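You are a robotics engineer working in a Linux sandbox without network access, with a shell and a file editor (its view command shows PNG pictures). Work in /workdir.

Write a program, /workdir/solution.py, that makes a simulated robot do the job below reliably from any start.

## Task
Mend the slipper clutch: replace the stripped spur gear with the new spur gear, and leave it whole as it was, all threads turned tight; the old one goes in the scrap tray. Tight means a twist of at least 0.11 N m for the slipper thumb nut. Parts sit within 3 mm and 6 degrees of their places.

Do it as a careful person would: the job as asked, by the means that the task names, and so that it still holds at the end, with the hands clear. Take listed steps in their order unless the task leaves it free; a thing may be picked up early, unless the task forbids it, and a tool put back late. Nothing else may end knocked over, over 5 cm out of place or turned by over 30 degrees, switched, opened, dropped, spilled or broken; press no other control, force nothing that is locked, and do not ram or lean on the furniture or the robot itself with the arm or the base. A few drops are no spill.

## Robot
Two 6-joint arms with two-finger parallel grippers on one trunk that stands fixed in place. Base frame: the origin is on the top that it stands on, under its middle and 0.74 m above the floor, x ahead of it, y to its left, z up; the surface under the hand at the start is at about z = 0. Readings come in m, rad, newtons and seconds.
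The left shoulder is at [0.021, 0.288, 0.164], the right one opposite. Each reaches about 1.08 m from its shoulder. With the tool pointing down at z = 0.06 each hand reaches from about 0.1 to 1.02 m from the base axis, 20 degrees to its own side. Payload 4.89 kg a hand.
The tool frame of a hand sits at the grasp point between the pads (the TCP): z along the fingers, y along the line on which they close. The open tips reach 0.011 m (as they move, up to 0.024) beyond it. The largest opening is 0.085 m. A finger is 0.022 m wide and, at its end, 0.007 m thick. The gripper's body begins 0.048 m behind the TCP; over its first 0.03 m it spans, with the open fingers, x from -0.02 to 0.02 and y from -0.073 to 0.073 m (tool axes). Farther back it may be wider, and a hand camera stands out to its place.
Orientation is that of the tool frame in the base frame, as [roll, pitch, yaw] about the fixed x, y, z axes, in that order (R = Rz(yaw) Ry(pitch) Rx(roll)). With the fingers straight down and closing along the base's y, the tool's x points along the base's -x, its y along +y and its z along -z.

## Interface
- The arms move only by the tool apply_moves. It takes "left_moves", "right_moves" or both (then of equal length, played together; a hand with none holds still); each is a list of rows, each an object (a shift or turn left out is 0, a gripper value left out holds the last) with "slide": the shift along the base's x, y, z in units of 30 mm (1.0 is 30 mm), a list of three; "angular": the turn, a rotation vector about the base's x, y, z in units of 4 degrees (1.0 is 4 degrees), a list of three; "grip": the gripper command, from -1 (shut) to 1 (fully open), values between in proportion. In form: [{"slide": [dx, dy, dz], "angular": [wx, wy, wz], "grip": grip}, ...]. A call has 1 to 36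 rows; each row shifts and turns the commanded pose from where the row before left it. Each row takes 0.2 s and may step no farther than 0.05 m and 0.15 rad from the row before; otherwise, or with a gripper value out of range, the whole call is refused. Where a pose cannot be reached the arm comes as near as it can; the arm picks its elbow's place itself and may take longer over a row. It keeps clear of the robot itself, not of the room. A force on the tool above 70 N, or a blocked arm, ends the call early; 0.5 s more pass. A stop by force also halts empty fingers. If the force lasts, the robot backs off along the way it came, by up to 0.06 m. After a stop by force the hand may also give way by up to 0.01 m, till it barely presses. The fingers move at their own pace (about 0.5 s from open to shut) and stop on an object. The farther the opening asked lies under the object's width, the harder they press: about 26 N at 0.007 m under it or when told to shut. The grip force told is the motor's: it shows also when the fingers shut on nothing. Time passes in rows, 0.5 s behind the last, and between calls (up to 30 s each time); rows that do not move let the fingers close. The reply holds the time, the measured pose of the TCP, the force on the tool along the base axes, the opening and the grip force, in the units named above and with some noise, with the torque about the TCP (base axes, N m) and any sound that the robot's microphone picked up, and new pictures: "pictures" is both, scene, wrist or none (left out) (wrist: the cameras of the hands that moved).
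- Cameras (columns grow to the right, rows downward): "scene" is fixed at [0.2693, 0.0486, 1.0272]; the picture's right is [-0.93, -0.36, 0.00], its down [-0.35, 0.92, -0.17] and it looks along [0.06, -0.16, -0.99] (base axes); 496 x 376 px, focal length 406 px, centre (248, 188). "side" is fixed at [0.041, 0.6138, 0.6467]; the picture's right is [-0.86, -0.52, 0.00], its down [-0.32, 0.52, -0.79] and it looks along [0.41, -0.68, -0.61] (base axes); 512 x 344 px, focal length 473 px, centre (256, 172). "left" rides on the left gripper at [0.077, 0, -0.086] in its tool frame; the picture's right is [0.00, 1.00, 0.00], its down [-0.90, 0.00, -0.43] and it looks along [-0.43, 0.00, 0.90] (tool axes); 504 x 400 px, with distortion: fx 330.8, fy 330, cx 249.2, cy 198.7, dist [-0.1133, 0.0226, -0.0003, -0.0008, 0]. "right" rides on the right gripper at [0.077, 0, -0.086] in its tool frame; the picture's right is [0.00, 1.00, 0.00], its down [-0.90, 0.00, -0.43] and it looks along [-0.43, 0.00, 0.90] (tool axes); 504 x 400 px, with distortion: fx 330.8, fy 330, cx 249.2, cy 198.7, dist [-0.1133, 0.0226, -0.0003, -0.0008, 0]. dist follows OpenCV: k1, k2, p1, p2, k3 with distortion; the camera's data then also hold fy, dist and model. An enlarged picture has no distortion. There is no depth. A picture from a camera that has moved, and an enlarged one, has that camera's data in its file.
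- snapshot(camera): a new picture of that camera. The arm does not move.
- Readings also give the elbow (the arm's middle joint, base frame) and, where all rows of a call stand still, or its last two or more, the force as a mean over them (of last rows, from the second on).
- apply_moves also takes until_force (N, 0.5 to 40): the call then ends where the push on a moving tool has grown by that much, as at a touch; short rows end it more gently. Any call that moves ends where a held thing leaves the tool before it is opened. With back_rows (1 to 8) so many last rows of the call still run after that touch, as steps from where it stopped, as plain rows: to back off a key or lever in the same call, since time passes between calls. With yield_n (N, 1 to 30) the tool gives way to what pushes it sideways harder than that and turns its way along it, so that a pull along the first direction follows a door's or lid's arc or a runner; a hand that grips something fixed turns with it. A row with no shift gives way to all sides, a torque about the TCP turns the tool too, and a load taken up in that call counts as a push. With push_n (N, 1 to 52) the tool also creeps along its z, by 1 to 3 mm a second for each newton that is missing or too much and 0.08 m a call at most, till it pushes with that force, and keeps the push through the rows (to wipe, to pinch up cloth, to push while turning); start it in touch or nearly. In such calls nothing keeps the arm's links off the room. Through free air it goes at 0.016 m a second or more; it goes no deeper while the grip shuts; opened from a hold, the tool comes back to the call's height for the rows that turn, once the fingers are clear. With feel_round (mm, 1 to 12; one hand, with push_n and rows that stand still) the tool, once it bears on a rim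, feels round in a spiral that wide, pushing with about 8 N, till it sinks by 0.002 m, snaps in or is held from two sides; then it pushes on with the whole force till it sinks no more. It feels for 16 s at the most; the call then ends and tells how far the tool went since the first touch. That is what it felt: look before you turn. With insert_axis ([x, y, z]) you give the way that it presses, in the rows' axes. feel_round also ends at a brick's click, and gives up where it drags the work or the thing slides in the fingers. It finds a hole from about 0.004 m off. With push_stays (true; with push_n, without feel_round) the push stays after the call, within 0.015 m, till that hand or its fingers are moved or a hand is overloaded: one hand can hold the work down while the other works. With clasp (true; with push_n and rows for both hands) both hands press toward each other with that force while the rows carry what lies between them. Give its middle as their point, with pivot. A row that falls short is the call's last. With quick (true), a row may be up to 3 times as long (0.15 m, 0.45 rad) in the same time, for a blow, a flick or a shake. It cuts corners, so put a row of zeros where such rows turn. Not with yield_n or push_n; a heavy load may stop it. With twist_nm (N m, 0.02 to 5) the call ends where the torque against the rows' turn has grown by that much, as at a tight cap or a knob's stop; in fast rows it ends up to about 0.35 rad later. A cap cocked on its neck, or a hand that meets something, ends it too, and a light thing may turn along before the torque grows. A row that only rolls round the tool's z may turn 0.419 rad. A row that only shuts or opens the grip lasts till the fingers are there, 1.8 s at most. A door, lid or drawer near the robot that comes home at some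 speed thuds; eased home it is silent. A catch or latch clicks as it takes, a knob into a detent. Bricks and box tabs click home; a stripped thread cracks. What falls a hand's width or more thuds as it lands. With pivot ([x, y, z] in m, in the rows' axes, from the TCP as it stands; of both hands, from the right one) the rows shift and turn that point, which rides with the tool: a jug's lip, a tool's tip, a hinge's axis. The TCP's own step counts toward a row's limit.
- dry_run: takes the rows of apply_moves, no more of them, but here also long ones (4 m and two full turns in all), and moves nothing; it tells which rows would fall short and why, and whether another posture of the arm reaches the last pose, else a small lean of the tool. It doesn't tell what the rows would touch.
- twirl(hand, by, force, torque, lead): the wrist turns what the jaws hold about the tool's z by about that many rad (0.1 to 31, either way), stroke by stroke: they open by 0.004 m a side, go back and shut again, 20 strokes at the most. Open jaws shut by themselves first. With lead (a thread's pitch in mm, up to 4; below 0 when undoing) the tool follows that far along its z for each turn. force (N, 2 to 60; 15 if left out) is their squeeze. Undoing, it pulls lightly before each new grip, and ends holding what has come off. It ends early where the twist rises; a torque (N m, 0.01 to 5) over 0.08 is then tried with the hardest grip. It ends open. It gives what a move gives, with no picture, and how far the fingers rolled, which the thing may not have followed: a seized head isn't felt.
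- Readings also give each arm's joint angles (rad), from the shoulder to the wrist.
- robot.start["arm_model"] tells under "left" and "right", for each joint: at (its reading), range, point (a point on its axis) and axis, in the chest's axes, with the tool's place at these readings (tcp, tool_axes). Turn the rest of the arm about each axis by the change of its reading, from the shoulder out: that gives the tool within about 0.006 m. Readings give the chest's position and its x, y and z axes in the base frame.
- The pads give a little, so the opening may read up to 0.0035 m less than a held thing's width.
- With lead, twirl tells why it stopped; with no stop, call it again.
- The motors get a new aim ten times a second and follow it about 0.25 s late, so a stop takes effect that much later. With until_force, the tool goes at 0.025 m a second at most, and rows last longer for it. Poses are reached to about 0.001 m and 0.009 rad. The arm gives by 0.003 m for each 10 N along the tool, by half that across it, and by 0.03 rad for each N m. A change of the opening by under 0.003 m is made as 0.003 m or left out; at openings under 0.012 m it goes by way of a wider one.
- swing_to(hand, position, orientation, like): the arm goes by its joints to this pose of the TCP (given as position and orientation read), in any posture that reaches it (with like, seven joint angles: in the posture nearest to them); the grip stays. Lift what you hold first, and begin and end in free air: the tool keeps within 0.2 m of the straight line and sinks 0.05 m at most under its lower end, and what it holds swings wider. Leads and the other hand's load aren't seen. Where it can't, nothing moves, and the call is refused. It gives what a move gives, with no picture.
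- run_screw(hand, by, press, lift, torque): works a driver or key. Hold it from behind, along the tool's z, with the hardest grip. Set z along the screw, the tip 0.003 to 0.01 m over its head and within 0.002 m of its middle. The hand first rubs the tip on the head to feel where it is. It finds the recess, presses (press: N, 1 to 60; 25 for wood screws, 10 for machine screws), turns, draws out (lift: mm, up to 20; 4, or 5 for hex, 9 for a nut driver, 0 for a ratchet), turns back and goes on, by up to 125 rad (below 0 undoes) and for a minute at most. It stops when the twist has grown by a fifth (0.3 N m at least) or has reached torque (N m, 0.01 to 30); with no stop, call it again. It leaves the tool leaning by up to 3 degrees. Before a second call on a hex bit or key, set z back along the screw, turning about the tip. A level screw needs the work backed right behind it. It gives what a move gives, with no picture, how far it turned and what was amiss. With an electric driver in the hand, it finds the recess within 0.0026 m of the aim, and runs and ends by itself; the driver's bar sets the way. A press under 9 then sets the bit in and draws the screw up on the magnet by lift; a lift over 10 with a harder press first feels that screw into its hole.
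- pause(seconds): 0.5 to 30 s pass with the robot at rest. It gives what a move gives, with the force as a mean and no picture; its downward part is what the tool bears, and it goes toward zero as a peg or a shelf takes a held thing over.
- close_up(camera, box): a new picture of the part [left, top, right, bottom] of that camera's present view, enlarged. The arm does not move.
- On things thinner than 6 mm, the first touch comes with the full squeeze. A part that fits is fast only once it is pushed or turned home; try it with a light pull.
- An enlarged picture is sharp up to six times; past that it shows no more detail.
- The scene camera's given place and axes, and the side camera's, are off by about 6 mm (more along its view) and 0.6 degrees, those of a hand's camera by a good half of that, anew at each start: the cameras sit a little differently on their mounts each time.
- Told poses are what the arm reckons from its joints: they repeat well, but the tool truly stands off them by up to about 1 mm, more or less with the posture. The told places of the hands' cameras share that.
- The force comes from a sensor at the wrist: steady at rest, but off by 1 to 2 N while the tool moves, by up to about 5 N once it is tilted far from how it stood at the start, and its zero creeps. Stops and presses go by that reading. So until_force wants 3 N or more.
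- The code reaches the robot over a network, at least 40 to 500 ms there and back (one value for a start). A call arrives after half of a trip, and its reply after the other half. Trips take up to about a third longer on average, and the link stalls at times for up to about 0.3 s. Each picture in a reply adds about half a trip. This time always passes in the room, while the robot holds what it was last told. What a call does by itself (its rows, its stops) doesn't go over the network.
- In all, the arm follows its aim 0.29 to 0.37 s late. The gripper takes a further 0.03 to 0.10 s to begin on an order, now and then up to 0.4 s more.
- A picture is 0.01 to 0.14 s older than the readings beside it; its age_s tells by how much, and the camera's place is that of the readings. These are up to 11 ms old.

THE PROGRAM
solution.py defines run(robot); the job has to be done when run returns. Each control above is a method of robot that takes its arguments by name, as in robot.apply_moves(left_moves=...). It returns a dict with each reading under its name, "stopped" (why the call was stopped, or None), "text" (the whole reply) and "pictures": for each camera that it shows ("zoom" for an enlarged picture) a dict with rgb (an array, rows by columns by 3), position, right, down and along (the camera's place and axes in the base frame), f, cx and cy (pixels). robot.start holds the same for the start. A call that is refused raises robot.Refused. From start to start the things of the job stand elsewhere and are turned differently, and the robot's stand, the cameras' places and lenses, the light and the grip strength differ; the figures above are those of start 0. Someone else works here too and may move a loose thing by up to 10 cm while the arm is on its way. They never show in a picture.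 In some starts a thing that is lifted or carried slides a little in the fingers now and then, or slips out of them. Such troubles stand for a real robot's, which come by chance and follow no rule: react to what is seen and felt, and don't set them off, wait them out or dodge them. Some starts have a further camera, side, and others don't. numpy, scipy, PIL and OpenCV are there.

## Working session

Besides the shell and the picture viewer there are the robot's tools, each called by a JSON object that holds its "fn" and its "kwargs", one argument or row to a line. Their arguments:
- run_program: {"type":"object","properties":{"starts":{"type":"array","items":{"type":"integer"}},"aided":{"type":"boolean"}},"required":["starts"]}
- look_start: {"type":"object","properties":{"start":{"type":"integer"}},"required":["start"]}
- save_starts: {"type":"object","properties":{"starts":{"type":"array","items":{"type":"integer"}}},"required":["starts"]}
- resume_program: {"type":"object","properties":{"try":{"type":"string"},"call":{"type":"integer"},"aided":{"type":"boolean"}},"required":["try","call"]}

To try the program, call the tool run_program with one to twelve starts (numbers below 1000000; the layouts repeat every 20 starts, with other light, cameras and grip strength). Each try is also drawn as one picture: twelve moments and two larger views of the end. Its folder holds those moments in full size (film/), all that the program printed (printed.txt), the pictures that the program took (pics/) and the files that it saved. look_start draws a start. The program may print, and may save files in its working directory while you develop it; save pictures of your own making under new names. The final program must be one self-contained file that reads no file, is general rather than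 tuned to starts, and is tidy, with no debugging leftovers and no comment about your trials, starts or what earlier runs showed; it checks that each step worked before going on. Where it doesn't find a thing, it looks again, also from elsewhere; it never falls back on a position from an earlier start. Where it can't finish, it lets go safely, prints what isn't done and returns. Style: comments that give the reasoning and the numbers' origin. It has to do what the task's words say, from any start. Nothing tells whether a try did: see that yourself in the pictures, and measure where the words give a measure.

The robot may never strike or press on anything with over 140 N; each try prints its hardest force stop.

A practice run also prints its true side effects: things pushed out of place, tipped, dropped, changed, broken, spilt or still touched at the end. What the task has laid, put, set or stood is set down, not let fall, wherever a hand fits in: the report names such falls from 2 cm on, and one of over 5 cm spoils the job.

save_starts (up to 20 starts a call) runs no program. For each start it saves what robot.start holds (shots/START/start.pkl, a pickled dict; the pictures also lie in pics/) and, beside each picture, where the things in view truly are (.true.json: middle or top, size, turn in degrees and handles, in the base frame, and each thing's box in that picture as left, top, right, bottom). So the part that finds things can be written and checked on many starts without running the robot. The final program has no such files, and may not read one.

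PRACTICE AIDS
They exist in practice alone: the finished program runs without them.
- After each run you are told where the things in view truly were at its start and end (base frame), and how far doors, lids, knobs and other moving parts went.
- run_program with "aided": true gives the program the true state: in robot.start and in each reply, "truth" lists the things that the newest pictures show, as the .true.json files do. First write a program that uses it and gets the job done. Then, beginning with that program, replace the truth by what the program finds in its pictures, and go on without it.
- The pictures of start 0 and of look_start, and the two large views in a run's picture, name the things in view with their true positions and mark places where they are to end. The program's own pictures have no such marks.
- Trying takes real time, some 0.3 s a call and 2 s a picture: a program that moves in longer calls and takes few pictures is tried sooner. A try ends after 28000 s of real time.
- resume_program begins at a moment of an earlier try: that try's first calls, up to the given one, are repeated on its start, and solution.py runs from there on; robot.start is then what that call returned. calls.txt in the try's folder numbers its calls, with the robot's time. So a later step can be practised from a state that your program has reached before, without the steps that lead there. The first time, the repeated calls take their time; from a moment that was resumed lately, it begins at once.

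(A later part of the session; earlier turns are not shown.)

```bash
cd /workdir && ls dev runs && cat dev/build.sh && wc -l dev/main.py && sed -n 1,420p dev/main.py
```

```text
dev:
S.pkl
base.py
base2.py
build.sh
cal.pkl
cal.py
col.py
dims.py
ds.py
harness.py
main.py
main_v1.py
mont.py
p_drop.py
p_exp.py
rect.py
rp.py
skel.py
t1.py
t2.py
v.png
vis.py

runs:
002_start0
003_start0
004_start0
005_start0
006_start0
007_start0
008_start0
009_start18
009_start3
009_start4
009_start5
010_start3
011_start0
011_start1
011_start10
011_start11
011_start12
011_start13
011_start14
011_start16
011_start17
011_start2
011_start7
011_start9
012_start2
012_start5
013_start2
014_start22
014_start23
014_start24
014_start25
015_start20
015_start21
015_start24
015_start25
015_start26
015_start27
015_start28
015_start29
016_start21
017_start21
017_start26
017_start30
017_start31
017_start32
017_start33
017_start34
017_start35
017_start36
017_start37
017_start38
017_start39
018_start40
018_start41
018_start42
018_start43
018_start44
018_start45
018_start46
018_start47
018_start48
018_start49
#!/bin/bash
# build.sh final | build.sh dev [patch files...]
cd /workdir
if [ "$1" = final ]; then cp dev/main.py solution.py; else shift; cat dev/main.py dev/harness.py "$@" > solution.py; fi
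python3 -m py_compile solution.py && wc -l solution.py
1295 dev/main.py
"""Mends the slipper clutch: the stripped spur gear is swapped for the new one.

The left hand does the job, guided by its own camera. It unscrews the thumb nut, lays
nut, spring and plate on the board, sets the stripped gear down in the scrap tray, and
puts the new gear, plate, spring and nut on the shaft. Each thing is found by matching
its outline to the edges in an enlarged picture, and is looked at again just before it
is gripped and just after it is let go. A step that fails is begun again from a new look.

Lengths are in metres and angles in radians. The sizes and colours of the things are
measured in pictures of the hand camera; those of the hand come from its description.
"""
from dataclasses import dataclass, replace
from itertools import islice, product

import cv2
import numpy as np
from scipy.optimize import least_squares
from scipy.spatial.transform import Rotation as Rot

MM = 1e-3
DEG = np.pi / 180
UP = np.array([0.0, 0.0, 1.0])
FLIP = Rot.from_rotvec([0, np.pi, 0])


class Setback(Exception):
    """A step did not work out; it can be begun again."""


# ------------------------------------------------------------------------- geometry

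def wrap(angle, middle=0.0, period=2 * np.pi):
    return (angle - middle + period / 2) % period - period / 2 + middle


def unit(vector):
    return vector / np.linalg.norm(vector)


def about_z(angle):
    return Rot.from_rotvec(angle * UP)


def turn_between(a, b):
    """The shortest turn that takes the unit vector a to the unit vector b."""
    normal = np.cross(a, b)
    sine = np.linalg.norm(normal)
    return Rot.from_rotvec(normal / max(sine, 1e-9) * np.arctan2(sine, a @ b))


def pointing_down(yaw, lean=0.0):
    """A tool orientation. At yaw 0 the fingers close along y and the camera is on the
    robot's side; the lean is about the closing line, and above 0 it lifts the camera."""
    return about_z(yaw) * Rot.from_rotvec([0, lean, 0]) * FLIP


@dataclass(frozen=True, eq=False)
class Pose:
    """A place and an orientation; for a thing that was seen, also how well it matched."""
    p: np.ndarray
    R: Rot = Rot.identity()
    score: float = 0.0

    @property
    def axis(self):
        return self.R.apply(UP)

    @property
    def yaw(self):
        x = self.R.apply([1, 0, 0])
        return np.arctan2(x[1], x[0])

    def world(self, points):
        return self.R.apply(points) + self.p

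    def local(self, points):
        return self.R.inv().apply(points - self.p)

    def carrying(self, inner):
        return Pose(self.world(inner.p), self.R * inner.R)

    def relative(self, outer):
        return Pose(self.local(outer.p), self.R.inv() * outer.R)

    def shifted(self, shift):
        return replace(self, p=self.p + shift)


def at_height(point, z):
    return np.array([point[0], point[1], z])


def apart(a, b):
    """The distance between two points as seen from above."""
    return np.hypot(a[0] - b[0], a[1] - b[1])


def ring(radius, z, count, middle=(0, 0)):
    """Rows of (point, direction) round a level circle."""
    a = np.arange(count) * 2 * np.pi / count
    return np.column_stack([middle[0] + radius * np.cos(a), middle[1] + radius * np.sin(a),
                            np.full(count, z), -np.sin(a), np.cos(a), np.zeros(count)])


# ----------------------------------------------------------------------- the things

@dataclass(frozen=True, eq=False)
class Part:
    """A round part, about its middle, with z along its axis."""
    name: str
    width: float
    height: float
    drums: tuple    # (radius, low, high) of the cylinders that it shows, less their chamfers
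    bore: tuple     # (radius, z) of the rim of its bore
    tint: tuple     # see tints()
    seat: float     # the height of its middle when it is home on the shaft
    bite: float     # how far past its middle the finger tips go
    holes: int = 0  # a gear's teeth make no clean outline, so it is matched by its holes

    def outline(self, eye):
        """Rows of (point, direction) along the edges that can be seen from eye."""
        face = np.copysign(self.bore[1], eye[2])
        lines = [ring(self.bore[0], face, 20)] if self.bore[0] else []
        if self.holes:
            middles = ring(HOLE_CIRCLE, 0, self.holes)
            return np.vstack(lines + [ring(HOLE_RADIUS, face, 10, m) for m in middles])
        off_axis, bearing = np.hypot(eye[0], eye[1]), np.arctan2(eye[1], eye[0])
        for radius, low, high in self.drums:
            lines += [ring(radius, low, 44), ring(radius, high, 44)]
            if off_axis > radius:
                count = int((high - low) * off_axis / np.linalg.norm(eye) / (1.2 * MM))
                flanks = bearing + np.array([1, -1]) * np.arccos(radius / off_axis)
                lines += [[radius * np.cos(a), radius * np.sin(a), z, 0, 0, 1]
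                          for a, z in product(flanks, np.linspace(low, high, count + 2)[1:-1])]
        return self.visible(np.vstack(lines), eye)

    def skin(self, eye):
        """Points on the faces and flanks that can be seen from eye."""
        radius, low, high = self.drums[0]
        middle = (radius + self.bore[0]) / 2
        rings = [ring(middle, low, 16), ring(middle, high, 16), ring(radius, (low + high) / 2, 32)]
        return self.visible(np.vstack(rings), eye)[:, :3]

    def visible(self, lines, eye):
        """Drops the points whose line of sight goes more than 0.2 mm deep through a drum."""
        p, sight = lines[:, :3], eye - lines[:, :3]
        nearest = -(p * sight)[:, :2].sum(1) / (sight * sight)[:, :2].sum(1)
        hidden = np.zeros(len(p), bool)
        for radius, low, high in self.drums:
            faces = np.array([[low + 0.2 * MM], [high - 0.2 * MM]])
            enter, leave = np.sort((faces - p[:, 2]) / sight[:, 2], axis=0).clip(0)
            closest = p + nearest.clip(enter, leave)[:, None] * sight
            hidden |= (leave > enter) & (np.hypot(*closest.T[:2]) < radius - 0.2 * MM)
        return lines[~hidden]

    def half_height(self, axis):
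        """How far it extends above and below its middle with its axis so."""
        return abs(axis[2]) * self.height / 2 + np.hypot(axis[0], axis[1]) * self.width / 2


@dataclass(frozen=True, eq=False)
class Slab:
    """A rectangular thing, about the middle of its top, with y along its long side."""
    name: str
    rims: tuple     # half sizes of the rectangles that its top shows, the outer one first
    tint: tuple
    top: float      # the height of its top where it belongs
    holes: int = 0

    @property
    def width(self):
        return 2 * self.rims[0][1]

    def outline(self, eye):
        along = np.linspace(-0.8, 0.8, 16)  # the corners are rounded and left out
        return np.array([line for (x, y), side, t in product(self.rims, (1, -1), along)
                         for line in ([side * x, t * y, 0, 0, 1, 0], [t * x, side * y, 0, 1, 0, 0])])


BOARD = Slab("board", ((0.100, 0.220),), tint=(0.20, 0.36), top=0.009)
BASE = Slab("gearbox", ((0.042, 0.066),), tint=(-0.35, -0.17), top=0.017)
TRAY = Slab("scrap tray", ((0.038, 0.046), (0.035, 0.043)), tint=(1.36, -0.05), top=0.027)
TRAY_DEPTH = 0.015

# The finger tips end 1 to 2 mm above a part's underside, so that they stay off what it lies on.
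HUB = Part("hub", 0.032, 0.004, ((0.016, 0.0019, 0.002),), (0, 0),
           tint=(0.03, 0.06), seat=0.079, bite=0.0)
OLD_GEAR = Part("stripped gear", 0.051, 0.008, ((0.024, -0.004, 0.004),), (0.0028, 0.004),
                tint=(0.32, 0.36), seat=0.085, bite=0.003, holes=10)
NEW_GEAR = replace(OLD_GEAR, name="new gear", tint=(0.04, 0.10), bite=0.004)
PLATE = Part("plate", 0.032, 0.009, ((0.01596, -0.0042, 0.004),), (0.0028, 0.0046),
             tint=(1.77, 0.04), seat=0.0935, bite=0.003)
SPRING = Part("spring", 0.014, 0.014, ((0.00625, -0.0054, 0.0057),), (0.0045, 0.005),
              tint=(0.07, 0.13), seat=0.105, bite=0.0055)
NUT = Part("thumb nut", 0.024, 0.014, ((0.012, -0.0026, 0.0064), (0.007, -0.007, -0.003)),
           (0.0028, 0.007), tint=(0.36, 1.08), seat=0.119, bite=0.0045)
HOLE_CIRCLE, HOLE_RADIUS = 19.5 * MM, 2.08 * MM
HOLE_PITCH = 36 * DEG       # holes and teeth repeat at this angle

SHAFT_TIP = 0.122
PITCH_MM = 0.8              # of the shaft's M5 thread
THREAD = 6 * PITCH_MM * MM  # the nut comes off after six turns
# The gearbox as blocks (x, y, half x, half y, top) about the shaft, with the pinion toward -y:
# foot, vise, housing and pinion. The vise's knob is allowed for on either side.
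GEARBOX = ((0, -0.004, 0.042, 0.066, 0.017), (0, 0.015, 0.042, 0.028, 0.042),
           (0, 0.017, 0.058, 0.011, 0.042), (0, -0.005, 0.027, 0.052, 0.073),
           (0, -0.032, 0.009, 0.009, 0.091))
# The leaflet stands behind the board and leans away from it by 27 degrees.
LEAFLET_FOOT, LEAFLET_SLOPE, LEAFLET_TOP = 0.108, 2.0, 0.27

TIGHT = 0.17                # N m: the 0.11 asked for, and three times the sensor's noise on top


# --------------------------------------------------------------------------- seeing

GOOD_MATCH = 0.42           # an outline scores 0.5 to 0.8 on its thing and under 0.3 elsewhere
PART_MATCH = 0.25           # for an outline that is partly hidden, at a place that is known


class View:
    """A picture and its camera; mount is the camera's true shift and turn from its told pose."""

    def __init__(self, picture, mount=np.zeros(6)):
        self.picture = picture
        told = np.column_stack([picture["right"], picture["down"], picture["along"]])
        self.origin = picture["position"] + told @ mount[:3]
        self.axes = told @ Rot.from_rotvec(mount[3:]).as_matrix()
        self.focal = np.array([picture["f"], picture.get("fy", picture["f"])])
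        self.centre = np.array([picture["cx"], picture["cy"]])
        self.dist = np.array(picture.get("dist", np.zeros(5)), float)
        self.fields = {}

    def project(self, points):
        local = (points - self.origin) @ self.axes
        xy = local[..., :2] / np.maximum(local[..., 2:], MM)
        if self.dist.any():
            k1, k2, _, _, k3 = self.dist
            r2 = np.minimum((xy ** 2).sum(-1, keepdims=True), 1.5)  # the lens model ends there
            xy = xy * (1 + r2 * (k1 + r2 * (k2 + r2 * k3)))
        return xy * self.focal + self.centre

    def scale(self, point):
        """Pixels for each metre at that point."""
        return self.focal[0] / max((point - self.origin) @ self.axes[:, 2], MM)

    def sample(self, image, points, border=cv2.BORDER_CONSTANT):
        pixels = self.project(points).astype(np.float32)
        pixels = pixels.reshape(-1, *pixels.shape[-2:])
        return cv2.remap(image, pixels, None, cv2.INTER_LINEAR, borderMode=border)

    def edges(self, blur):
        """The edges as (cos, sin) of twice their normal's angle, blurred by so many pixels.

        They are taken from log colours and scaled to the strongest one nearby, so a faint
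        edge counts as much as a bright one, down to three times the picture's grain.
        """
        if not self.fields:
            image = cv2.GaussianBlur(np.log(self.picture["rgb"].astype(np.float32) + 20), (0, 0), 1.2)
            image = 1.5 * image - image.mean(2, keepdims=True)  # hue counts more than shading
            gx, gy = cv2.Sobel(image, -1, 1, 0), cv2.Sobel(image, -1, 0, 1)
            field = np.dstack([(gx * gx - gy * gy).sum(2), (2 * gx * gy).sum(2)])
            power = np.linalg.norm(field, axis=2) + 1e-9
            self.fields[0] = field / (cv2.dilate(power, np.ones((5, 5))) + 9 * np.median(power))[..., None]
        blur = max(round(blur), 1)
        if blur not in self.fields:
            gain = float(np.hypot(1, blur / 1.1))  # keeps a lone edge at its height
            self.fields[blur] = cv2.GaussianBlur(self.fields[0], (0, 0), blur) * gain
        return self.fields[blur]


def tints(rgb):
    """Log red/green and log green/blue, which hardly change with the light's strength."""
    log = np.log(rgb.astype(np.float32) + 8)
    return log[..., :2] - log[..., 1:]


def coloured_like(thing, rgb):
    """A camera's cast shifts a tint by up to 0.1; strong tints also fade where a channel clips."""
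    return np.linalg.norm(tints(rgb) - thing.tint, axis=-1) < 0.19 + 0.18 * np.dot(thing.tint, thing.tint)


def colour_fits(part, view, pose):
    """A quarter of the skin is enough, since glare can bleach a whole face."""
    skin = pose.world(part.skin(pose.local(view.origin)))
    return coloured_like(part, view.sample(view.picture["rgb"], skin)).mean() > 0.25


def match(thing, views, pose, steps, blur):
    """How well the outline lies on edges after each step (shift, tilt and spin) from pose."""
    turns = Rot.from_rotvec(steps[:, 3:] * [1, 1, 0]) * Rot.from_rotvec(steps[:, 5:] * UP)
    frames = (pose.R * turns).as_matrix().transpose(0, 2, 1)
    scores = []
    for view in views:
        lines = thing.outline(pose.local(view.origin))
        points = lines[:, :3] @ frames + (pose.p + steps[:, :3])[:, None]
        way = view.project(points + 0.1 * MM * lines[:, 3:] @ frames) - view.project(points)
        u, v = way[..., 0], way[..., 1]
        field = view.sample(view.edges(blur * view.scale(pose.p)), points)
        along = (field[..., 0] * (v * v - u * u) - field[..., 1] * 2 * u * v) / (u * u + v * v + 1e-9)
        # Seen edge-on, a gear's holes shrink to a line that any straight edge would match.
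        facing = np.abs(frames[:, 2] @ unit(view.origin - pose.p)) if thing.holes else 1.0
        scores.append(along.clip(-0.3, 1.2).mean(1) * np.clip(4 * facing - 1, 0, 1))
    return np.mean(scores, axis=0)


def fit(thing, views, pose, reach, rise=0.0, tilt=0.0, spin=0.0):
    """The best match within reach (level), rise (along the first line of sight), tilt and spin.

    Steps are scattered over the whole range on blurred edges; the best few that differ are
    then closed in on, by the cross-entropy method, while the blur shrinks.
    """
    rng = np.random.default_rng(0)
    sight = views[0].origin - pose.p
    mixing = np.eye(6)
    mixing[2, :3] = sight / sight[2]
    cell = max(1.2 * MM, 3 / views[0].scale(pose.p))
    lever = cell / (thing.width / 2)
    depth = lever * sight[2] if len(views) == 1 else 2 * cell  # one view tells depth by size alone
    grain = np.array([cell, cell, depth, 3 * lever, 3 * lever, lever])
    span = np.array([reach, reach, rise, tilt, tilt, spin])

    def best(steps, blur, count):
        return steps[np.argsort(-match(thing, views, pose, steps @ mixing, blur))[:count]]

    count = int(np.clip(2 * np.prod(np.maximum(2 * span / grain, 1)), 200, 6000))
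    seeds, found = best(rng.uniform(-span, span, (count, 6)), 0.6 * cell, 100), []
    while len(seeds) and len(found) < 4:
        mean = seeds[0]
        seeds = seeds[np.linalg.norm((seeds - mean) / grain, axis=1) > 1.5]
        spread = np.diag(np.minimum(span, grain) ** 2)
        for blur in np.geomspace(cell / 2, cell / 8, 10):
            elite = best(rng.multivariate_normal(mean, spread, 100).clip(-span, span), blur, 12)
            spread = 0.25 * spread + 0.75 * (elite - mean).T @ (elite - mean) / len(elite)
            mean = elite.mean(0)
        step = mean @ mixing
        there = Pose(pose.p + step[:3], pose.R * Rot.from_rotvec(step[3:] * [1, 1, 0]) * about_z(step[5]))
        found.append(replace(there, score=match(thing, views, there, np.zeros((1, 6)), cell / 8)[0]))
    return max(found, key=lambda candidate: candidate.score)


def fit_part(part, views, pose, reach, rise=0.0, tilt=0.0):
    return fit(part, views, pose, reach, rise, tilt, HOLE_PITCH * 0.55 if part.holes else 0.0)


def attitudes(part):
    """Orientations such that any way the part can lie is within 25 degrees of one of them."""
    lies = [(0, 0)] + [(45, turn) for turn in range(0, 360, 60)] + [(90, turn) for turn in range(0, 180, 45)]
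    upright = [Rot.from_euler("yz", lie, degrees=True) for lie in lies]
    return upright + [R * FLIP for R in upright if part is NUT]


class Plan:
    """A picture redrawn as a map, from straight above, of the level through middle."""

    def __init__(self, view, middle, half, cell, last_row=np.inf):
        ticks = np.arange(-half, half, cell)
        self.cell, self.level = cell, middle[2]
        self.points = middle + np.stack(np.meshgrid(ticks, ticks, [0.0], indexing="ij"), -1)[:, :, 0]
        rgb = view.picture["rgb"]
        self.rgb = view.sample(cv2.GaussianBlur(rgb, (0, 0), 0.8), self.points, cv2.BORDER_REPLICATE)
        pixels = view.project(self.points)
        self.seen = ((pixels > 1) & (pixels < [rgb.shape[1] - 2, min(rgb.shape[0] - 2, last_row)])).all(-1)

    def mask(self, thing):
        return coloured_like(thing, self.rgb) & self.seen

    def near(self, point, radius):
        return np.linalg.norm(self.points - point, axis=-1) < radius

    def mean(self, image, size):
        return cv2.blur(image.astype(np.float32), (int(size / self.cell) | 1,) * 2)

    def gearbox(self):
        """The middle of the blue that has wood all round it, unlike the blue on arms and leaflet."""
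        blue = (tints(self.rgb)[..., 0] < -0.17) & self.seen
        wood = self.mean(self.mask(BOARD), 0.22)
        merit = np.minimum(self.mean(blue, 0.13), 0.1) * (wood > 0.3) * wood
        if merit.max() < 0.01:
            return None
        peak = self.points.reshape(-1, 3)[merit.argmax()]
        return self.rectangle(blue & self.near(peak, 0.11), 0.06)

    def rectangle(self, mask, gap):
        """The pose of the rectangle round the largest patch of mask, with gaps up to gap closed."""
        patch = cv2.morphologyEx(mask.astype(np.uint8), cv2.MORPH_OPEN, np.ones((2, 2)))
        joined = cv2.dilate(patch, np.ones((int(gap / self.cell),) * 2))
        count, labels = cv2.connectedComponents(joined)
        if count < 2:
            return None
        inside = (labels == np.bincount(labels[patch > 0]).argmax()) & (patch > 0)
        middle, (across, along), degrees = cv2.minAreaRect(self.points[inside][:, :2].astype(np.float32) / MM)
        yaw = degrees * DEG + (np.pi / 2 if across > along else 0)
        return Pose(np.append(np.array(middle) * MM, self.level), about_z(wrap(yaw, 0, np.pi)))

    def changed_since(self, earlier):
        """Where the colour is 15 % outside what the earlier plan has within 3 mm."""
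        now, then = (np.log(plan.rgb.astype(np.float32) + 8) for plan in (self, earlier))
        near = np.ones((2 * round(3 * MM / self.cell) + 1,) * 2)
        beyond = np.maximum(cv2.erode(then, near) - now, now - cv2.dilate(then, near))
        return (beyond.max(-1) > 0.15) & self.seen & earlier.seen

    def blobs(self, part, weight, count):
        """The likeliest places: patches of the part's colour that differ from most of their surround."""
        light = np.log(self.rgb.astype(np.float32).mean(2) + 8)
        texture = np.abs(light - self.mean(light, 8 * MM))  # all that tells steel from the grey table
        inner = self.mean(np.dstack([tints(self.rgb), light / 2, 5 * texture]), 0.7 * part.width)
        ways = np.round(ring((part.width + 6 * MM) / self.cell, 0, 8)[:, :2]).astype(int)
        contrast = [np.linalg.norm(inner - np.roll(inner, way, (0, 1)), axis=-1) for way in ways]
        merit = np.sort(contrast, axis=0)[1] * self.mean(self.mask(part), 0.7 * part.width) * weight
        for _ in range(count):
            if merit.max() < 0.03:
                return
            patch = self.near(self.points.reshape(-1, 3)[merit.argmax()], 0.6 * part.width + 6 * MM)
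            middle = self.points[patch & (merit > 0.5 * merit.max())].mean(0)
            merit[patch] = 0
            yield middle


def solve_mount(sightings, top):
    """The camera's mount and the place of one point of known height, from its pixels in several views.
```

```bash
cd /workdir && sed -n 420,880p dev/main.py
```

```text
    """The camera's mount and the place of one point of known height, from its pixels in several views.

    Returns also each view's miss. The weights are the fit's precision and the mount's stated play.
    """
    def misses(x):
        point = np.append(x[6:], top[2])
        views = [(View(picture, x[:6]), pixel) for picture, pixel in sightings]
        off = [(view.project(point) - pixel) / view.scale(point) / (0.15 * MM) for view, pixel in views]
        return np.concatenate(off + [x[:3] / (5 * MM), x[3:6] / (0.4 * DEG)])

    answer = least_squares(misses, np.append(np.zeros(6), top[:2]), x_scale=MM, loss="soft_l1")
    left = np.linalg.norm(answer.fun[:-6].reshape(-1, 2), axis=1) * 0.15 * MM
    return answer.x[:6], np.append(answer.x[6:], top[2]), left


# --------------------------------------------------------------------------- moving

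CARRY = 0.175               # TCP height at which the fingers and their load clear the nut by 1 cm
ABOVE_ALL = 0.38            # TCP height at which the hand clears the leaflet too
LEANS = (-40 * DEG, 50 * DEG)  # beyond these the camera or the wrist comes as low as the fingers
TOUCH, GUARD = 4, 6         # N: a touch that is meant, and one that is not; the sensor is off by 2


def finger_reach(opening):
    """How far the tips stand beyond the TCP: the fingers swing forward as they close."""
    return np.interp(opening, [0.024, 0.032, 0.050, 0.060, 0.085], [0.0238, 0.023, 0.0206, 0.0185, 0.0106])


def hand_points(opening):
    """Points on the outside of fingers, body, camera and wrist, in the tool frame."""
    points = []
    # At each distance back from the tip: a finger's thickness and half its breadth.
    for back, thickness, half in ((0, 0.0075, 0.011), (0.005, 0.008, 0.011), (0.012, 0.012, 0.011),
                                  (0.022, 0.015, 0.011), (0.034, 0.017, 0.014), (0.045, 0.030, 0.020),
                                  (0.057, 0.042, 0.020)):
        outside = min(opening / 2 + thickness, 0.073)
        points += [(x, side * y, finger_reach(opening) - back) for x, side, y in product(
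            np.linspace(-half, half, 5), (1, -1), np.linspace(opening / 2, outside, 4))]
    # The undersides are sampled every 5 mm, so that the shaft cannot slip between the points.
    points += product(np.linspace(-0.02, 0.02, 9), np.linspace(-0.075, 0.075, 31), [-0.048])
    points += product(np.linspace(0.025, 0.1, 16), np.linspace(-0.0275, 0.0275, 12), [-0.07])
    points += product((-0.02, 0.02), np.linspace(-0.075, 0.075, 11), [-0.078])
    points += product([0.1], np.linspace(-0.025, 0.025, 5), [-0.1])
    wrist = [ring(radius, z, 20)[:, :3] for radius, z in ((0.04, -0.08), (0.045, -0.13), (0.065, -0.19))]
    return np.vstack([points] + wrist)


class Arm:
    """Moves one arm between poses, and remembers where the rows so far have sent it."""

    def __init__(self, robot, side):
        self.robot, self.side, self.reply = robot, side, robot.start
        self.aim = self.pose

    def read(self, name):
        return np.array(self.reply[f"{self.side}_{name}"])

    @property
    def pose(self):
        return Pose(self.read("position"), Rot.from_euler("xyz", self.read("orientation")))

    @property
    def stopped(self):
        return self.reply["stopped"] or ""

    def split(self, R):
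        """Yaw and lean. The last joint's 350 degrees of yaw are centred on the first joint's heading."""
        lean = turn_between(-UP, R.apply(UP))
        yaw = (lean.inv() * R * FLIP.inv()).as_rotvec()[2]
        return np.append(lean.as_rotvec()[:2], wrap(yaw, -self.read("joint angles")[0]))

    def rows(self, start, end, step, turn):
        """Rows along the straight line, turning the way round that the wrist can follow."""
        a, b = self.split(start.R), self.split(end.R)
        count = int(max(np.linalg.norm(end.p - start.p) / step, np.abs(b - a).sum() / turn)) + 1
        angles = np.linspace(a, b, count + 1)
        R = Rot.from_rotvec(angles * [1, 1, 0]) * Rot.from_rotvec(angles * UP)
        return [{"slide": ((end.p - start.p) / count / 0.03).tolist(), "angular": (w / (4 * DEG)).tolist()}
                for w in (R[1:] * R[:-1].inv()).as_rotvec()]

    def can_reach(self, *poses):
        poses = (self.aim,) + poses
        rows = [row for a, b in zip(poses, poses[1:]) for row in self.rows(a, b, 0.15, 0.8)]
        return "fall short" not in self.robot.dry_run(**{f"{self.side}_moves": rows[:36]})["text"]

    def play(self, rows, **options):
        self.reply = self.robot.apply_moves(**{f"{self.side}_moves": rows}, **options)

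    def go(self, goal, step=0.03, **options):
        """Whether it got there; a pose out of reach does not count as a stop, so that is measured."""
        rows = self.rows(self.aim, goal, step, 0.14)
        for first in range(0, len(rows), 36):
            self.play(rows[first:first + 36], **options)
            if self.stopped:
                break
        off = goal.relative(self.pose)
        arrived = not self.stopped and np.linalg.norm(off.p) < 4 * MM and off.R.magnitude() < 3 * DEG
        self.aim = goal if arrived else self.pose
        return arrived

    def settle(self, goal, point=np.zeros(3)):
        """Brings a point of the tool frame to goal; the joints stick by up to 1 mm, so it takes nudges."""
        for _ in range(4):
            miss = goal - self.pose.world(point)
            if np.hypot(miss[0], miss[1]) < 0.35 * MM and abs(miss[2]) < 0.7 * MM:
                return
            if not self.go(self.aim.shifted(miss if np.linalg.norm(miss) > 1.5 * MM else 0.7 * miss)):
                return

    def grip(self, opening):
        self.play([{"grip": float(np.clip(2 * opening / 0.085 - 1, -1, 1))}])

    def feel_round(self):
        self.play([{}] * 3, push_n=5, feel_round=2.5, insert_axis=[0, 0, -1])
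        self.aim = self.pose

    def twirl(self, **options):
        self.reply = self.robot.twirl(hand=self.side, **options)
        self.aim = self.pose

    def resting_twist(self):
        """The torque about the vertical, averaged over four readings to halve its 0.02 N m of noise."""
        readings = []
        for _ in range(4):
            self.reply = self.robot.pause(seconds=0.5)
            readings.append(self.read("ft_torque")[2])
        return np.mean(readings)


class Camera:
    """The camera on an arm's hand."""

    def __init__(self, arm):
        self.arm, self.mount = arm, np.zeros(6)
        self.lens = arm.robot.start["pictures"][arm.side]
        self.place = arm.pose.local(self.lens["position"])
        self.ways = {way: arm.pose.R.inv().apply(self.lens[way]) for way in ("right", "down", "along")}

    def whole(self):
        return View(self.arm.robot.snapshot(camera=self.arm.side)["pictures"][self.arm.side], self.mount)

    def zoom(self, point, radius):
        """An enlarged view of a ball round point, or None if that is outside the picture."""
        tool = self.arm.pose
        ways = {way: tool.R.apply(vector) for way, vector in self.ways.items()}
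        view = View({**self.lens, **ways, "position": tool.world(self.place)}, self.mount)
        size, pixel = np.array(self.lens["rgb"].shape[1::-1]), view.project(point)
        if (pixel < 0).any() or (pixel > size).any():
            return None
        half = size * np.clip(radius * view.scale(point) / size[1], 1 / 12, 1 / 2)  # sharp up to six times
        middle = pixel.clip(half, size - half)
        box = [int(edge) for edge in (*(middle - half), *(middle + half))]
        return View(self.arm.robot.close_up(camera=self.arm.side, box=box)["pictures"]["zoom"], self.mount)

    def see(self, part, pose, reach, rise=0.0, tilt=0.0, least=GOOD_MATCH):
        """The part's pose if it is near pose, else None.

        One view tells height and tilt less well than they are known beforehand, so they
        are changed, by up to rise and tilt, only if that matches clearly better.
        """
        view = self.zoom(pose.p, part.width / 2 + reach + rise / 2 + 4 * MM)
        if view is None:
            return None
        found = fit_part(part, [view], pose, reach)
        if rise or tilt:
            free = fit_part(part, [view], found if found.score > least else pose, reach, rise, tilt)
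            # A leaning drum mimics the spring's helix, so there it has to be far better.
            found = free if free.score > found.score + (0.15 if part is SPRING else 0.03) else found
        return found if found.score > least and colour_fits(part, view, found) else None


@dataclass(frozen=True, eq=False)
class Block:
    """Something in the hand's way: a rectangle grown by a radius, reaching from the table up to top."""
    pose: Pose
    half: tuple
    radius: float
    top: float

    def distance(self, points):
        local = np.abs((points - self.pose.p) @ about_z(self.pose.yaw).as_matrix())[..., :2]
        return np.linalg.norm(np.maximum(local - self.half, 0), axis=-1) - self.radius


# -------------------------------------------------------------------------- the job

class Job:
    TRIES = 7

    def __init__(self, robot):
        self.robot = robot
        self.arm = Arm(robot, "left")
        self.camera = Camera(self.arm)
        self.where = {}         # the last seen pose of each thing that lies somewhere
        self.shaft = None       # the shaft's foot on the table, turned as the gearbox is
        self.first_views = {}   # how the table looked from each outlook before anything was moved
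        self.leaflet = LEAFLET_FOOT  # moves back if a part is found beyond it
        self.peg = []           # a block for the peg on which the new gear waits
        self.spent = []         # spots on the board that turned out not to be free
        self.balked = []        # grasps on the way to which the hand met something
        self.held = None        # the part in the fingers ...
        self.hold = None        # ... and its pose in the tool frame
        self.mesh = None        # the spin at which the stripped gear meshed with the pinion

    def run(self):
        steps = [("finding the gearbox", self.survey),
                 ("finding the new gear and the tray", self.take_stock)]
        steps += [(f"taking off the {part.name}", lambda part=part: self.take_off(part))
                  for part in (NUT, SPRING, PLATE)]
        steps += [("putting the stripped gear in the tray", self.scrap)]
        steps += [("fitting the new gear", lambda: self.fit_on(NEW_GEAR, HUB)),
                  ("fitting the plate", lambda: self.fit_on(PLATE, NEW_GEAR)),
                  ("fitting the spring", lambda: self.fit_on(SPRING, PLATE)),
                  ("screwing on the thumb nut", self.fit_nut),
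                  ("tightening the thumb nut", self.tighten),
                  ("checking the tray", self.check_tray)]
        while steps and self.persist(*steps[0]):
            steps.pop(0)
        if self.held:
            self.persist(f"setting down the {self.held.name}", self.park)
        self.persist("moving clear", self.move_clear)
        print("Not done: " + "; ".join(name for name, _ in steps) if steps else "The clutch is mended.")

    def persist(self, name, step):
        for attempt in range(self.TRIES):
            try:
                if attempt:
                    self.back_off()
                step()
                return True
            except (Setback, self.robot.Refused) as setback:
                print(f"{name}: {setback}")
        return False

    # ---- what is in the way

    def blocks(self, without=None):
        """All that stands on the board or the table."""
        blocks = self.peg + [Block(self.shaft, (0, 0), 2.5 * MM, SHAFT_TIP)]
        blocks += [Block(self.shaft.carrying(Pose(np.array([x, y, 0]))), (half_x, half_y), 0, top)
                   for x, y, half_x, half_y, top in GEARBOX]
        for thing, pose in self.where.items():
            if thing is TRAY:
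                x, y = TRAY.rims[0]
                walls = [((side * x, 0, 0), (0, y)) for side in (1, -1)]
                walls += [((0, side * y, 0), (x, 0)) for side in (1, -1)]
                blocks += [Block(pose.carrying(Pose(np.array(middle) * 0.96)), half, 1.5 * MM, pose.p[2])
                           for middle, half in walls]
                blocks.append(Block(pose, (x, y), 0, pose.p[2] - TRAY_DEPTH))
            elif isinstance(thing, Part) and thing is not without:
                blocks.append(Block(Pose(pose.p), (0, 0), thing.width / 2,
                                    pose.p[2] + thing.half_height(pose.axis)))
        return blocks

    def board_block(self):
        return Block(self.where[BOARD], BOARD.rims[0], 0, BOARD.top)

    def ahead(self, points):
        """How far points are from the board's middle line, toward the leaflet."""
        return (points - self.where[BOARD].p) @ self.where[BOARD].R.apply([1, 0, 0])

    def ground(self, points, blocks):
        """The height of what is under each point, or within 1.5 mm of that."""
        height = ((self.ahead(points) - self.leaflet) * LEAFLET_SLOPE).clip(0, LEAFLET_TOP)
        for block in blocks + [self.board_block()]:
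            height = np.maximum(height, (block.distance(points) < 1.5 * MM) * block.top)
        return height

    def overlap(self, tool, hand, blocks):
        """How far the hand would have to rise to stay 1 mm above everything."""
        points = tool.world(hand)
        return max((self.ground(points, blocks) + MM - points[:, 2]).max(), 0.0)

    def reachable(self, tool):
        return self.arm.can_reach(Pose(at_height(tool.p, max(CARRY, tool.p[2])), tool.R), tool)

    @property
    def work_yaw(self):
        """The fingers close across the gearbox, clear of the pinion, with the wrist near mid range."""
        return wrap(self.shaft.yaw + np.pi / 2, -50 * DEG, np.pi)

    # ---- going about

    def check_load(self):
        # The opening reads up to 3.5 mm under a held thing's width.
        if self.held and ("left the tool" in self.arm.stopped or self.arm.read("opening") < self.held.width - 5 * MM):
            lost, self.held = self.held, None
            raise Setback(f"the {lost.name} slipped out of the fingers")

    def try_move(self, goal, **options):
        arrived = self.arm.go(goal, **options)
        self.check_load()
        return arrived

    def move(self, goal, **options):
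        if not self.try_move(goal, **options):
            raise Setback("the hand was stopped on its way")

    def travel(self, goal):
        """Up, across and down. The way down ends at a touch, in case something has been moved."""
        start = self.arm.aim
        in_line = apart(start.p, goal.p) < 8 * MM and (start.R.inv() * goal.R).magnitude() < 6 * DEG
        level = max(min(start.p[2], CARRY) if in_line else CARRY, goal.p[2])
        if start.p[2] < level - 3 * MM:
            self.move(Pose(at_height(start.p, level), start.R))
        elif start.p[2] > level + 0.05:
            self.move(Pose(at_height(goal.p, start.p[2]), goal.R))
        self.move(Pose(at_height(goal.p, level), goal.R))
        if goal.p[2] < level:
            self.move(goal, until_force=GUARD)

    def back_off(self):
        """Straight up, with the load if it comes freely and without it if it is caught."""
        self.arm.aim = self.arm.pose
        above = Pose(at_height(self.arm.aim.p, max(CARRY, self.arm.aim.p[2])), self.arm.aim.R)
        if self.held and not self.try_move(above, until_force=GUARD):
            self.let_go()
        self.move(above)

    def move_clear(self):
        if self.held:
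            self.arm.go(Pose(at_height(self.arm.aim.p, 0.02), self.arm.aim.R), step=2 * MM, until_force=TOUCH)
            self.let_go()
        self.move(Pose(at_height(self.arm.aim.p, ABOVE_ALL), self.arm.aim.R))

    # ---- finding things

    def survey(self):
        """Clears the right arm away, finds the gearbox and calibrates the hand camera on its nut."""
        other = Arm(self.robot, "right")
        other.go(Pose(at_height(other.aim.p, 0.52), other.aim.R), step=0.045)
        other.go(Pose(np.array([0.47, -0.28, 0.52]), other.aim.R), step=0.045)
        self.move(Pose(at_height(self.arm.aim.p, ABOVE_ALL), self.arm.aim.R), step=0.045)
        for view in self.wide_views():
            plan = Plan(view, np.array([0.35, 0, BASE.top]), 0.55, 4 * MM)
            base = plan.gearbox()
            if base is None:
                continue
            wood = plan.rectangle(plan.mask(BOARD) & plan.near(base.p, 0.26), 0.02)
            self.where[BOARD] = Pose(at_height(base.p, BOARD.top), wood.R)  # near enough to aim by
            view = self.overview()
            if self.map_out(view):
                self.calibrate()
                self.map_out(View(view.picture, self.camera.mount))
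                return
        raise Setback("the gearbox is not in any picture")

    def wide_views(self):
        """The fixed cameras' views, then the hand camera's from places over the table."""
        for name in ("scene", "side"):
            if name in self.robot.start["pictures"]:
                yield View(self.robot.snapshot(camera=name)["pictures"][name])
        for x, y in product((0.3, 0.45), (0.0, 0.2, -0.1)):
            self.travel(Pose(np.array([x, y, ABOVE_ALL]), pointing_down(0, 0.2)))
            yield self.camera.whole()

    def overview(self, x=0.0, y=0.0):
        """From here the whole board is in the picture above the fingers, and those clear the leaflet."""
        board = self.where[BOARD]
        place = at_height(board.world([x + 0.04, y, 0]), 0.31)
        self.travel(Pose(place, pointing_down(board.yaw, 0.2)))
        return self.camera.whole()

    def plan_of(self, view, z, middle=None):
        """The open fingers come into the picture below row 245."""
        return Plan(view, at_height(view.origin if middle is None else middle, z), 0.36, 1.5 * MM, last_row=245)

    def map_out(self, view):
        """Whether board and gearbox are in this overview; notes where they are, and the tray too."""
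        plan = self.plan_of(view, BOARD.top)
        board, base = plan.rectangle(plan.mask(BOARD), 0.01), self.plan_of(view, BASE.top).gearbox()
        if board is None or base is None:
            return False
        board = fit(BOARD, [view], board, 0.015, spin=6 * DEG)
        # The housing can hide so much of the foot's blue that its length is taken for its breadth.
        base = max((fit(BASE, [view], Pose(base.p, base.R * about_z(turn)), 0.025, spin=6 * DEG)
                    for turn in (0, np.pi / 2)), key=lambda found: found.score)
        if min(board.score, base.score) < GOOD_MATCH:
            return False
        self.where[BOARD] = board
        base = Pose(at_height(base.p, 0), base.R)
        if self.shaft is None or apart(self.shaft.p, base.p) > 8 * MM:
            self.shaft = base
        # The pinion is the brass disc 32 mm to one side of the shaft; the foot is 4 mm longer there.
        pinion = ring(4 * MM, 0.09, 12, (0, -0.028))[:, :3]
        sides = [Pose(base.p, base.R * about_z(turn)) for turn in (0, np.pi)]
        brass = [tints(view.sample(view.picture["rgb"], side.world(pinion)))[..., 1].mean() for side in sides]
        side = sides[int(np.argmax(brass))]
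        self.shaft = Pose(side.world([0, 0.004, 0]) if self.shaft is base else self.shaft.p, side.R)
        return True

    def calibrate(self):
        """Looks at the nut from several sides and distances, since the camera is up to 1 cm off its told place."""
        top, sightings = at_height(self.shaft.p, NUT.seat + NUT.height / 2), []
        self.arm.grip(0.06)
        for x, y, z, yaw in ((0, 0, 0.21, 15), (0, 0, 0.165, 15), (0, 0, 0.165, -60), (0, 0, 0.165, -165),
                             (0.03, 0.02, 0.21, -90), (-0.02, -0.02, 0.18, -90), (0, 0, 0.165, -90)):
            self.try_move(Pose(at_height(top, z) + [x, y, 0], pointing_down(yaw * DEG)))
            middle = top - NUT.height / 2 * UP
            view = self.camera.zoom(middle, 0.028)
            nut = view and fit_part(NUT, [view], Pose(middle), 0.014, 0.015)
            if nut and nut.score > GOOD_MATCH:
                sightings.append((view.picture, view.project(nut.p + NUT.height / 2 * UP)))
        while len(sightings) >= 5:
            mount, top, misses = solve_mount(sightings, top)
            if misses.max() < MM:
                break
            del sightings[misses.argmax()]
        else:
            raise Setback("too few views agree on where the thumb nut is")
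        self.camera.mount = mount
        self.shaft = Pose(at_height(top, 0), self.shaft.R)
        for part in (OLD_GEAR, PLATE, SPRING, NUT):
            self.where[part] = self.seated(part)

    def seated(self, part):
        return Pose(at_height(self.shaft.p, part.seat))

    def on_shaft(self, pose):
        return apart(pose.p, self.shaft.p) < 6 * MM and pose.p[2] > HUB.seat

    def take_stock(self):
        """Also takes a picture from each outlook, against which a part that goes astray will stand out."""
        self.first_views = dict(self.overviews())
        self.find_tray()
        spare = self.search(NEW_GEAR)
        if spare.p[2] > BOARD.top + NEW_GEAR.height:
            self.peg = [Block(Pose(spare.p), (0, 0), 9 * MM, spare.p[2] + 3 * MM)]

    def overviews(self):
        """The overview of the board, then views from beside it."""
        if not self.held:
            self.arm.grip(0.085)
        for outlook in ((0, 0), (0.06, 0), (0, 0.12), (-0.06, 0), (0, -0.12)):
            try:
                view = self.overview(*outlook)
            except Setback:
                continue
            if not any(outlook):
                self.map_out(view)
            yield outlook, view

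    def find_tray(self):
        for _, view in self.overviews():
            plan = self.plan_of(view, TRAY.top - 5 * MM)
            rough = plan.rectangle(plan.mask(TRAY) & self.before_leaflet(plan), 6 * MM)
            if rough is None:
                continue
            top = TRAY.top - BOARD.top * (self.board_block().distance(rough.p) > 0)
            close = self.camera.zoom(rough.p, 0.07)
            tray = close and fit(TRAY, [close], Pose(at_height(rough.p, top), rough.R), 8 * MM, spin=8 * DEG)
            if tray and tray.score > GOOD_MATCH:
                self.where[TRAY] = tray
                return tray
        raise Setback("the tray is not in any picture")

    def before_leaflet(self, plan):
        """Leaves out the parts that are only printed on the leaflet."""
        return self.ahead(plan.points) < LEAFLET_FOOT + 0.015

    def search(self, part):
```

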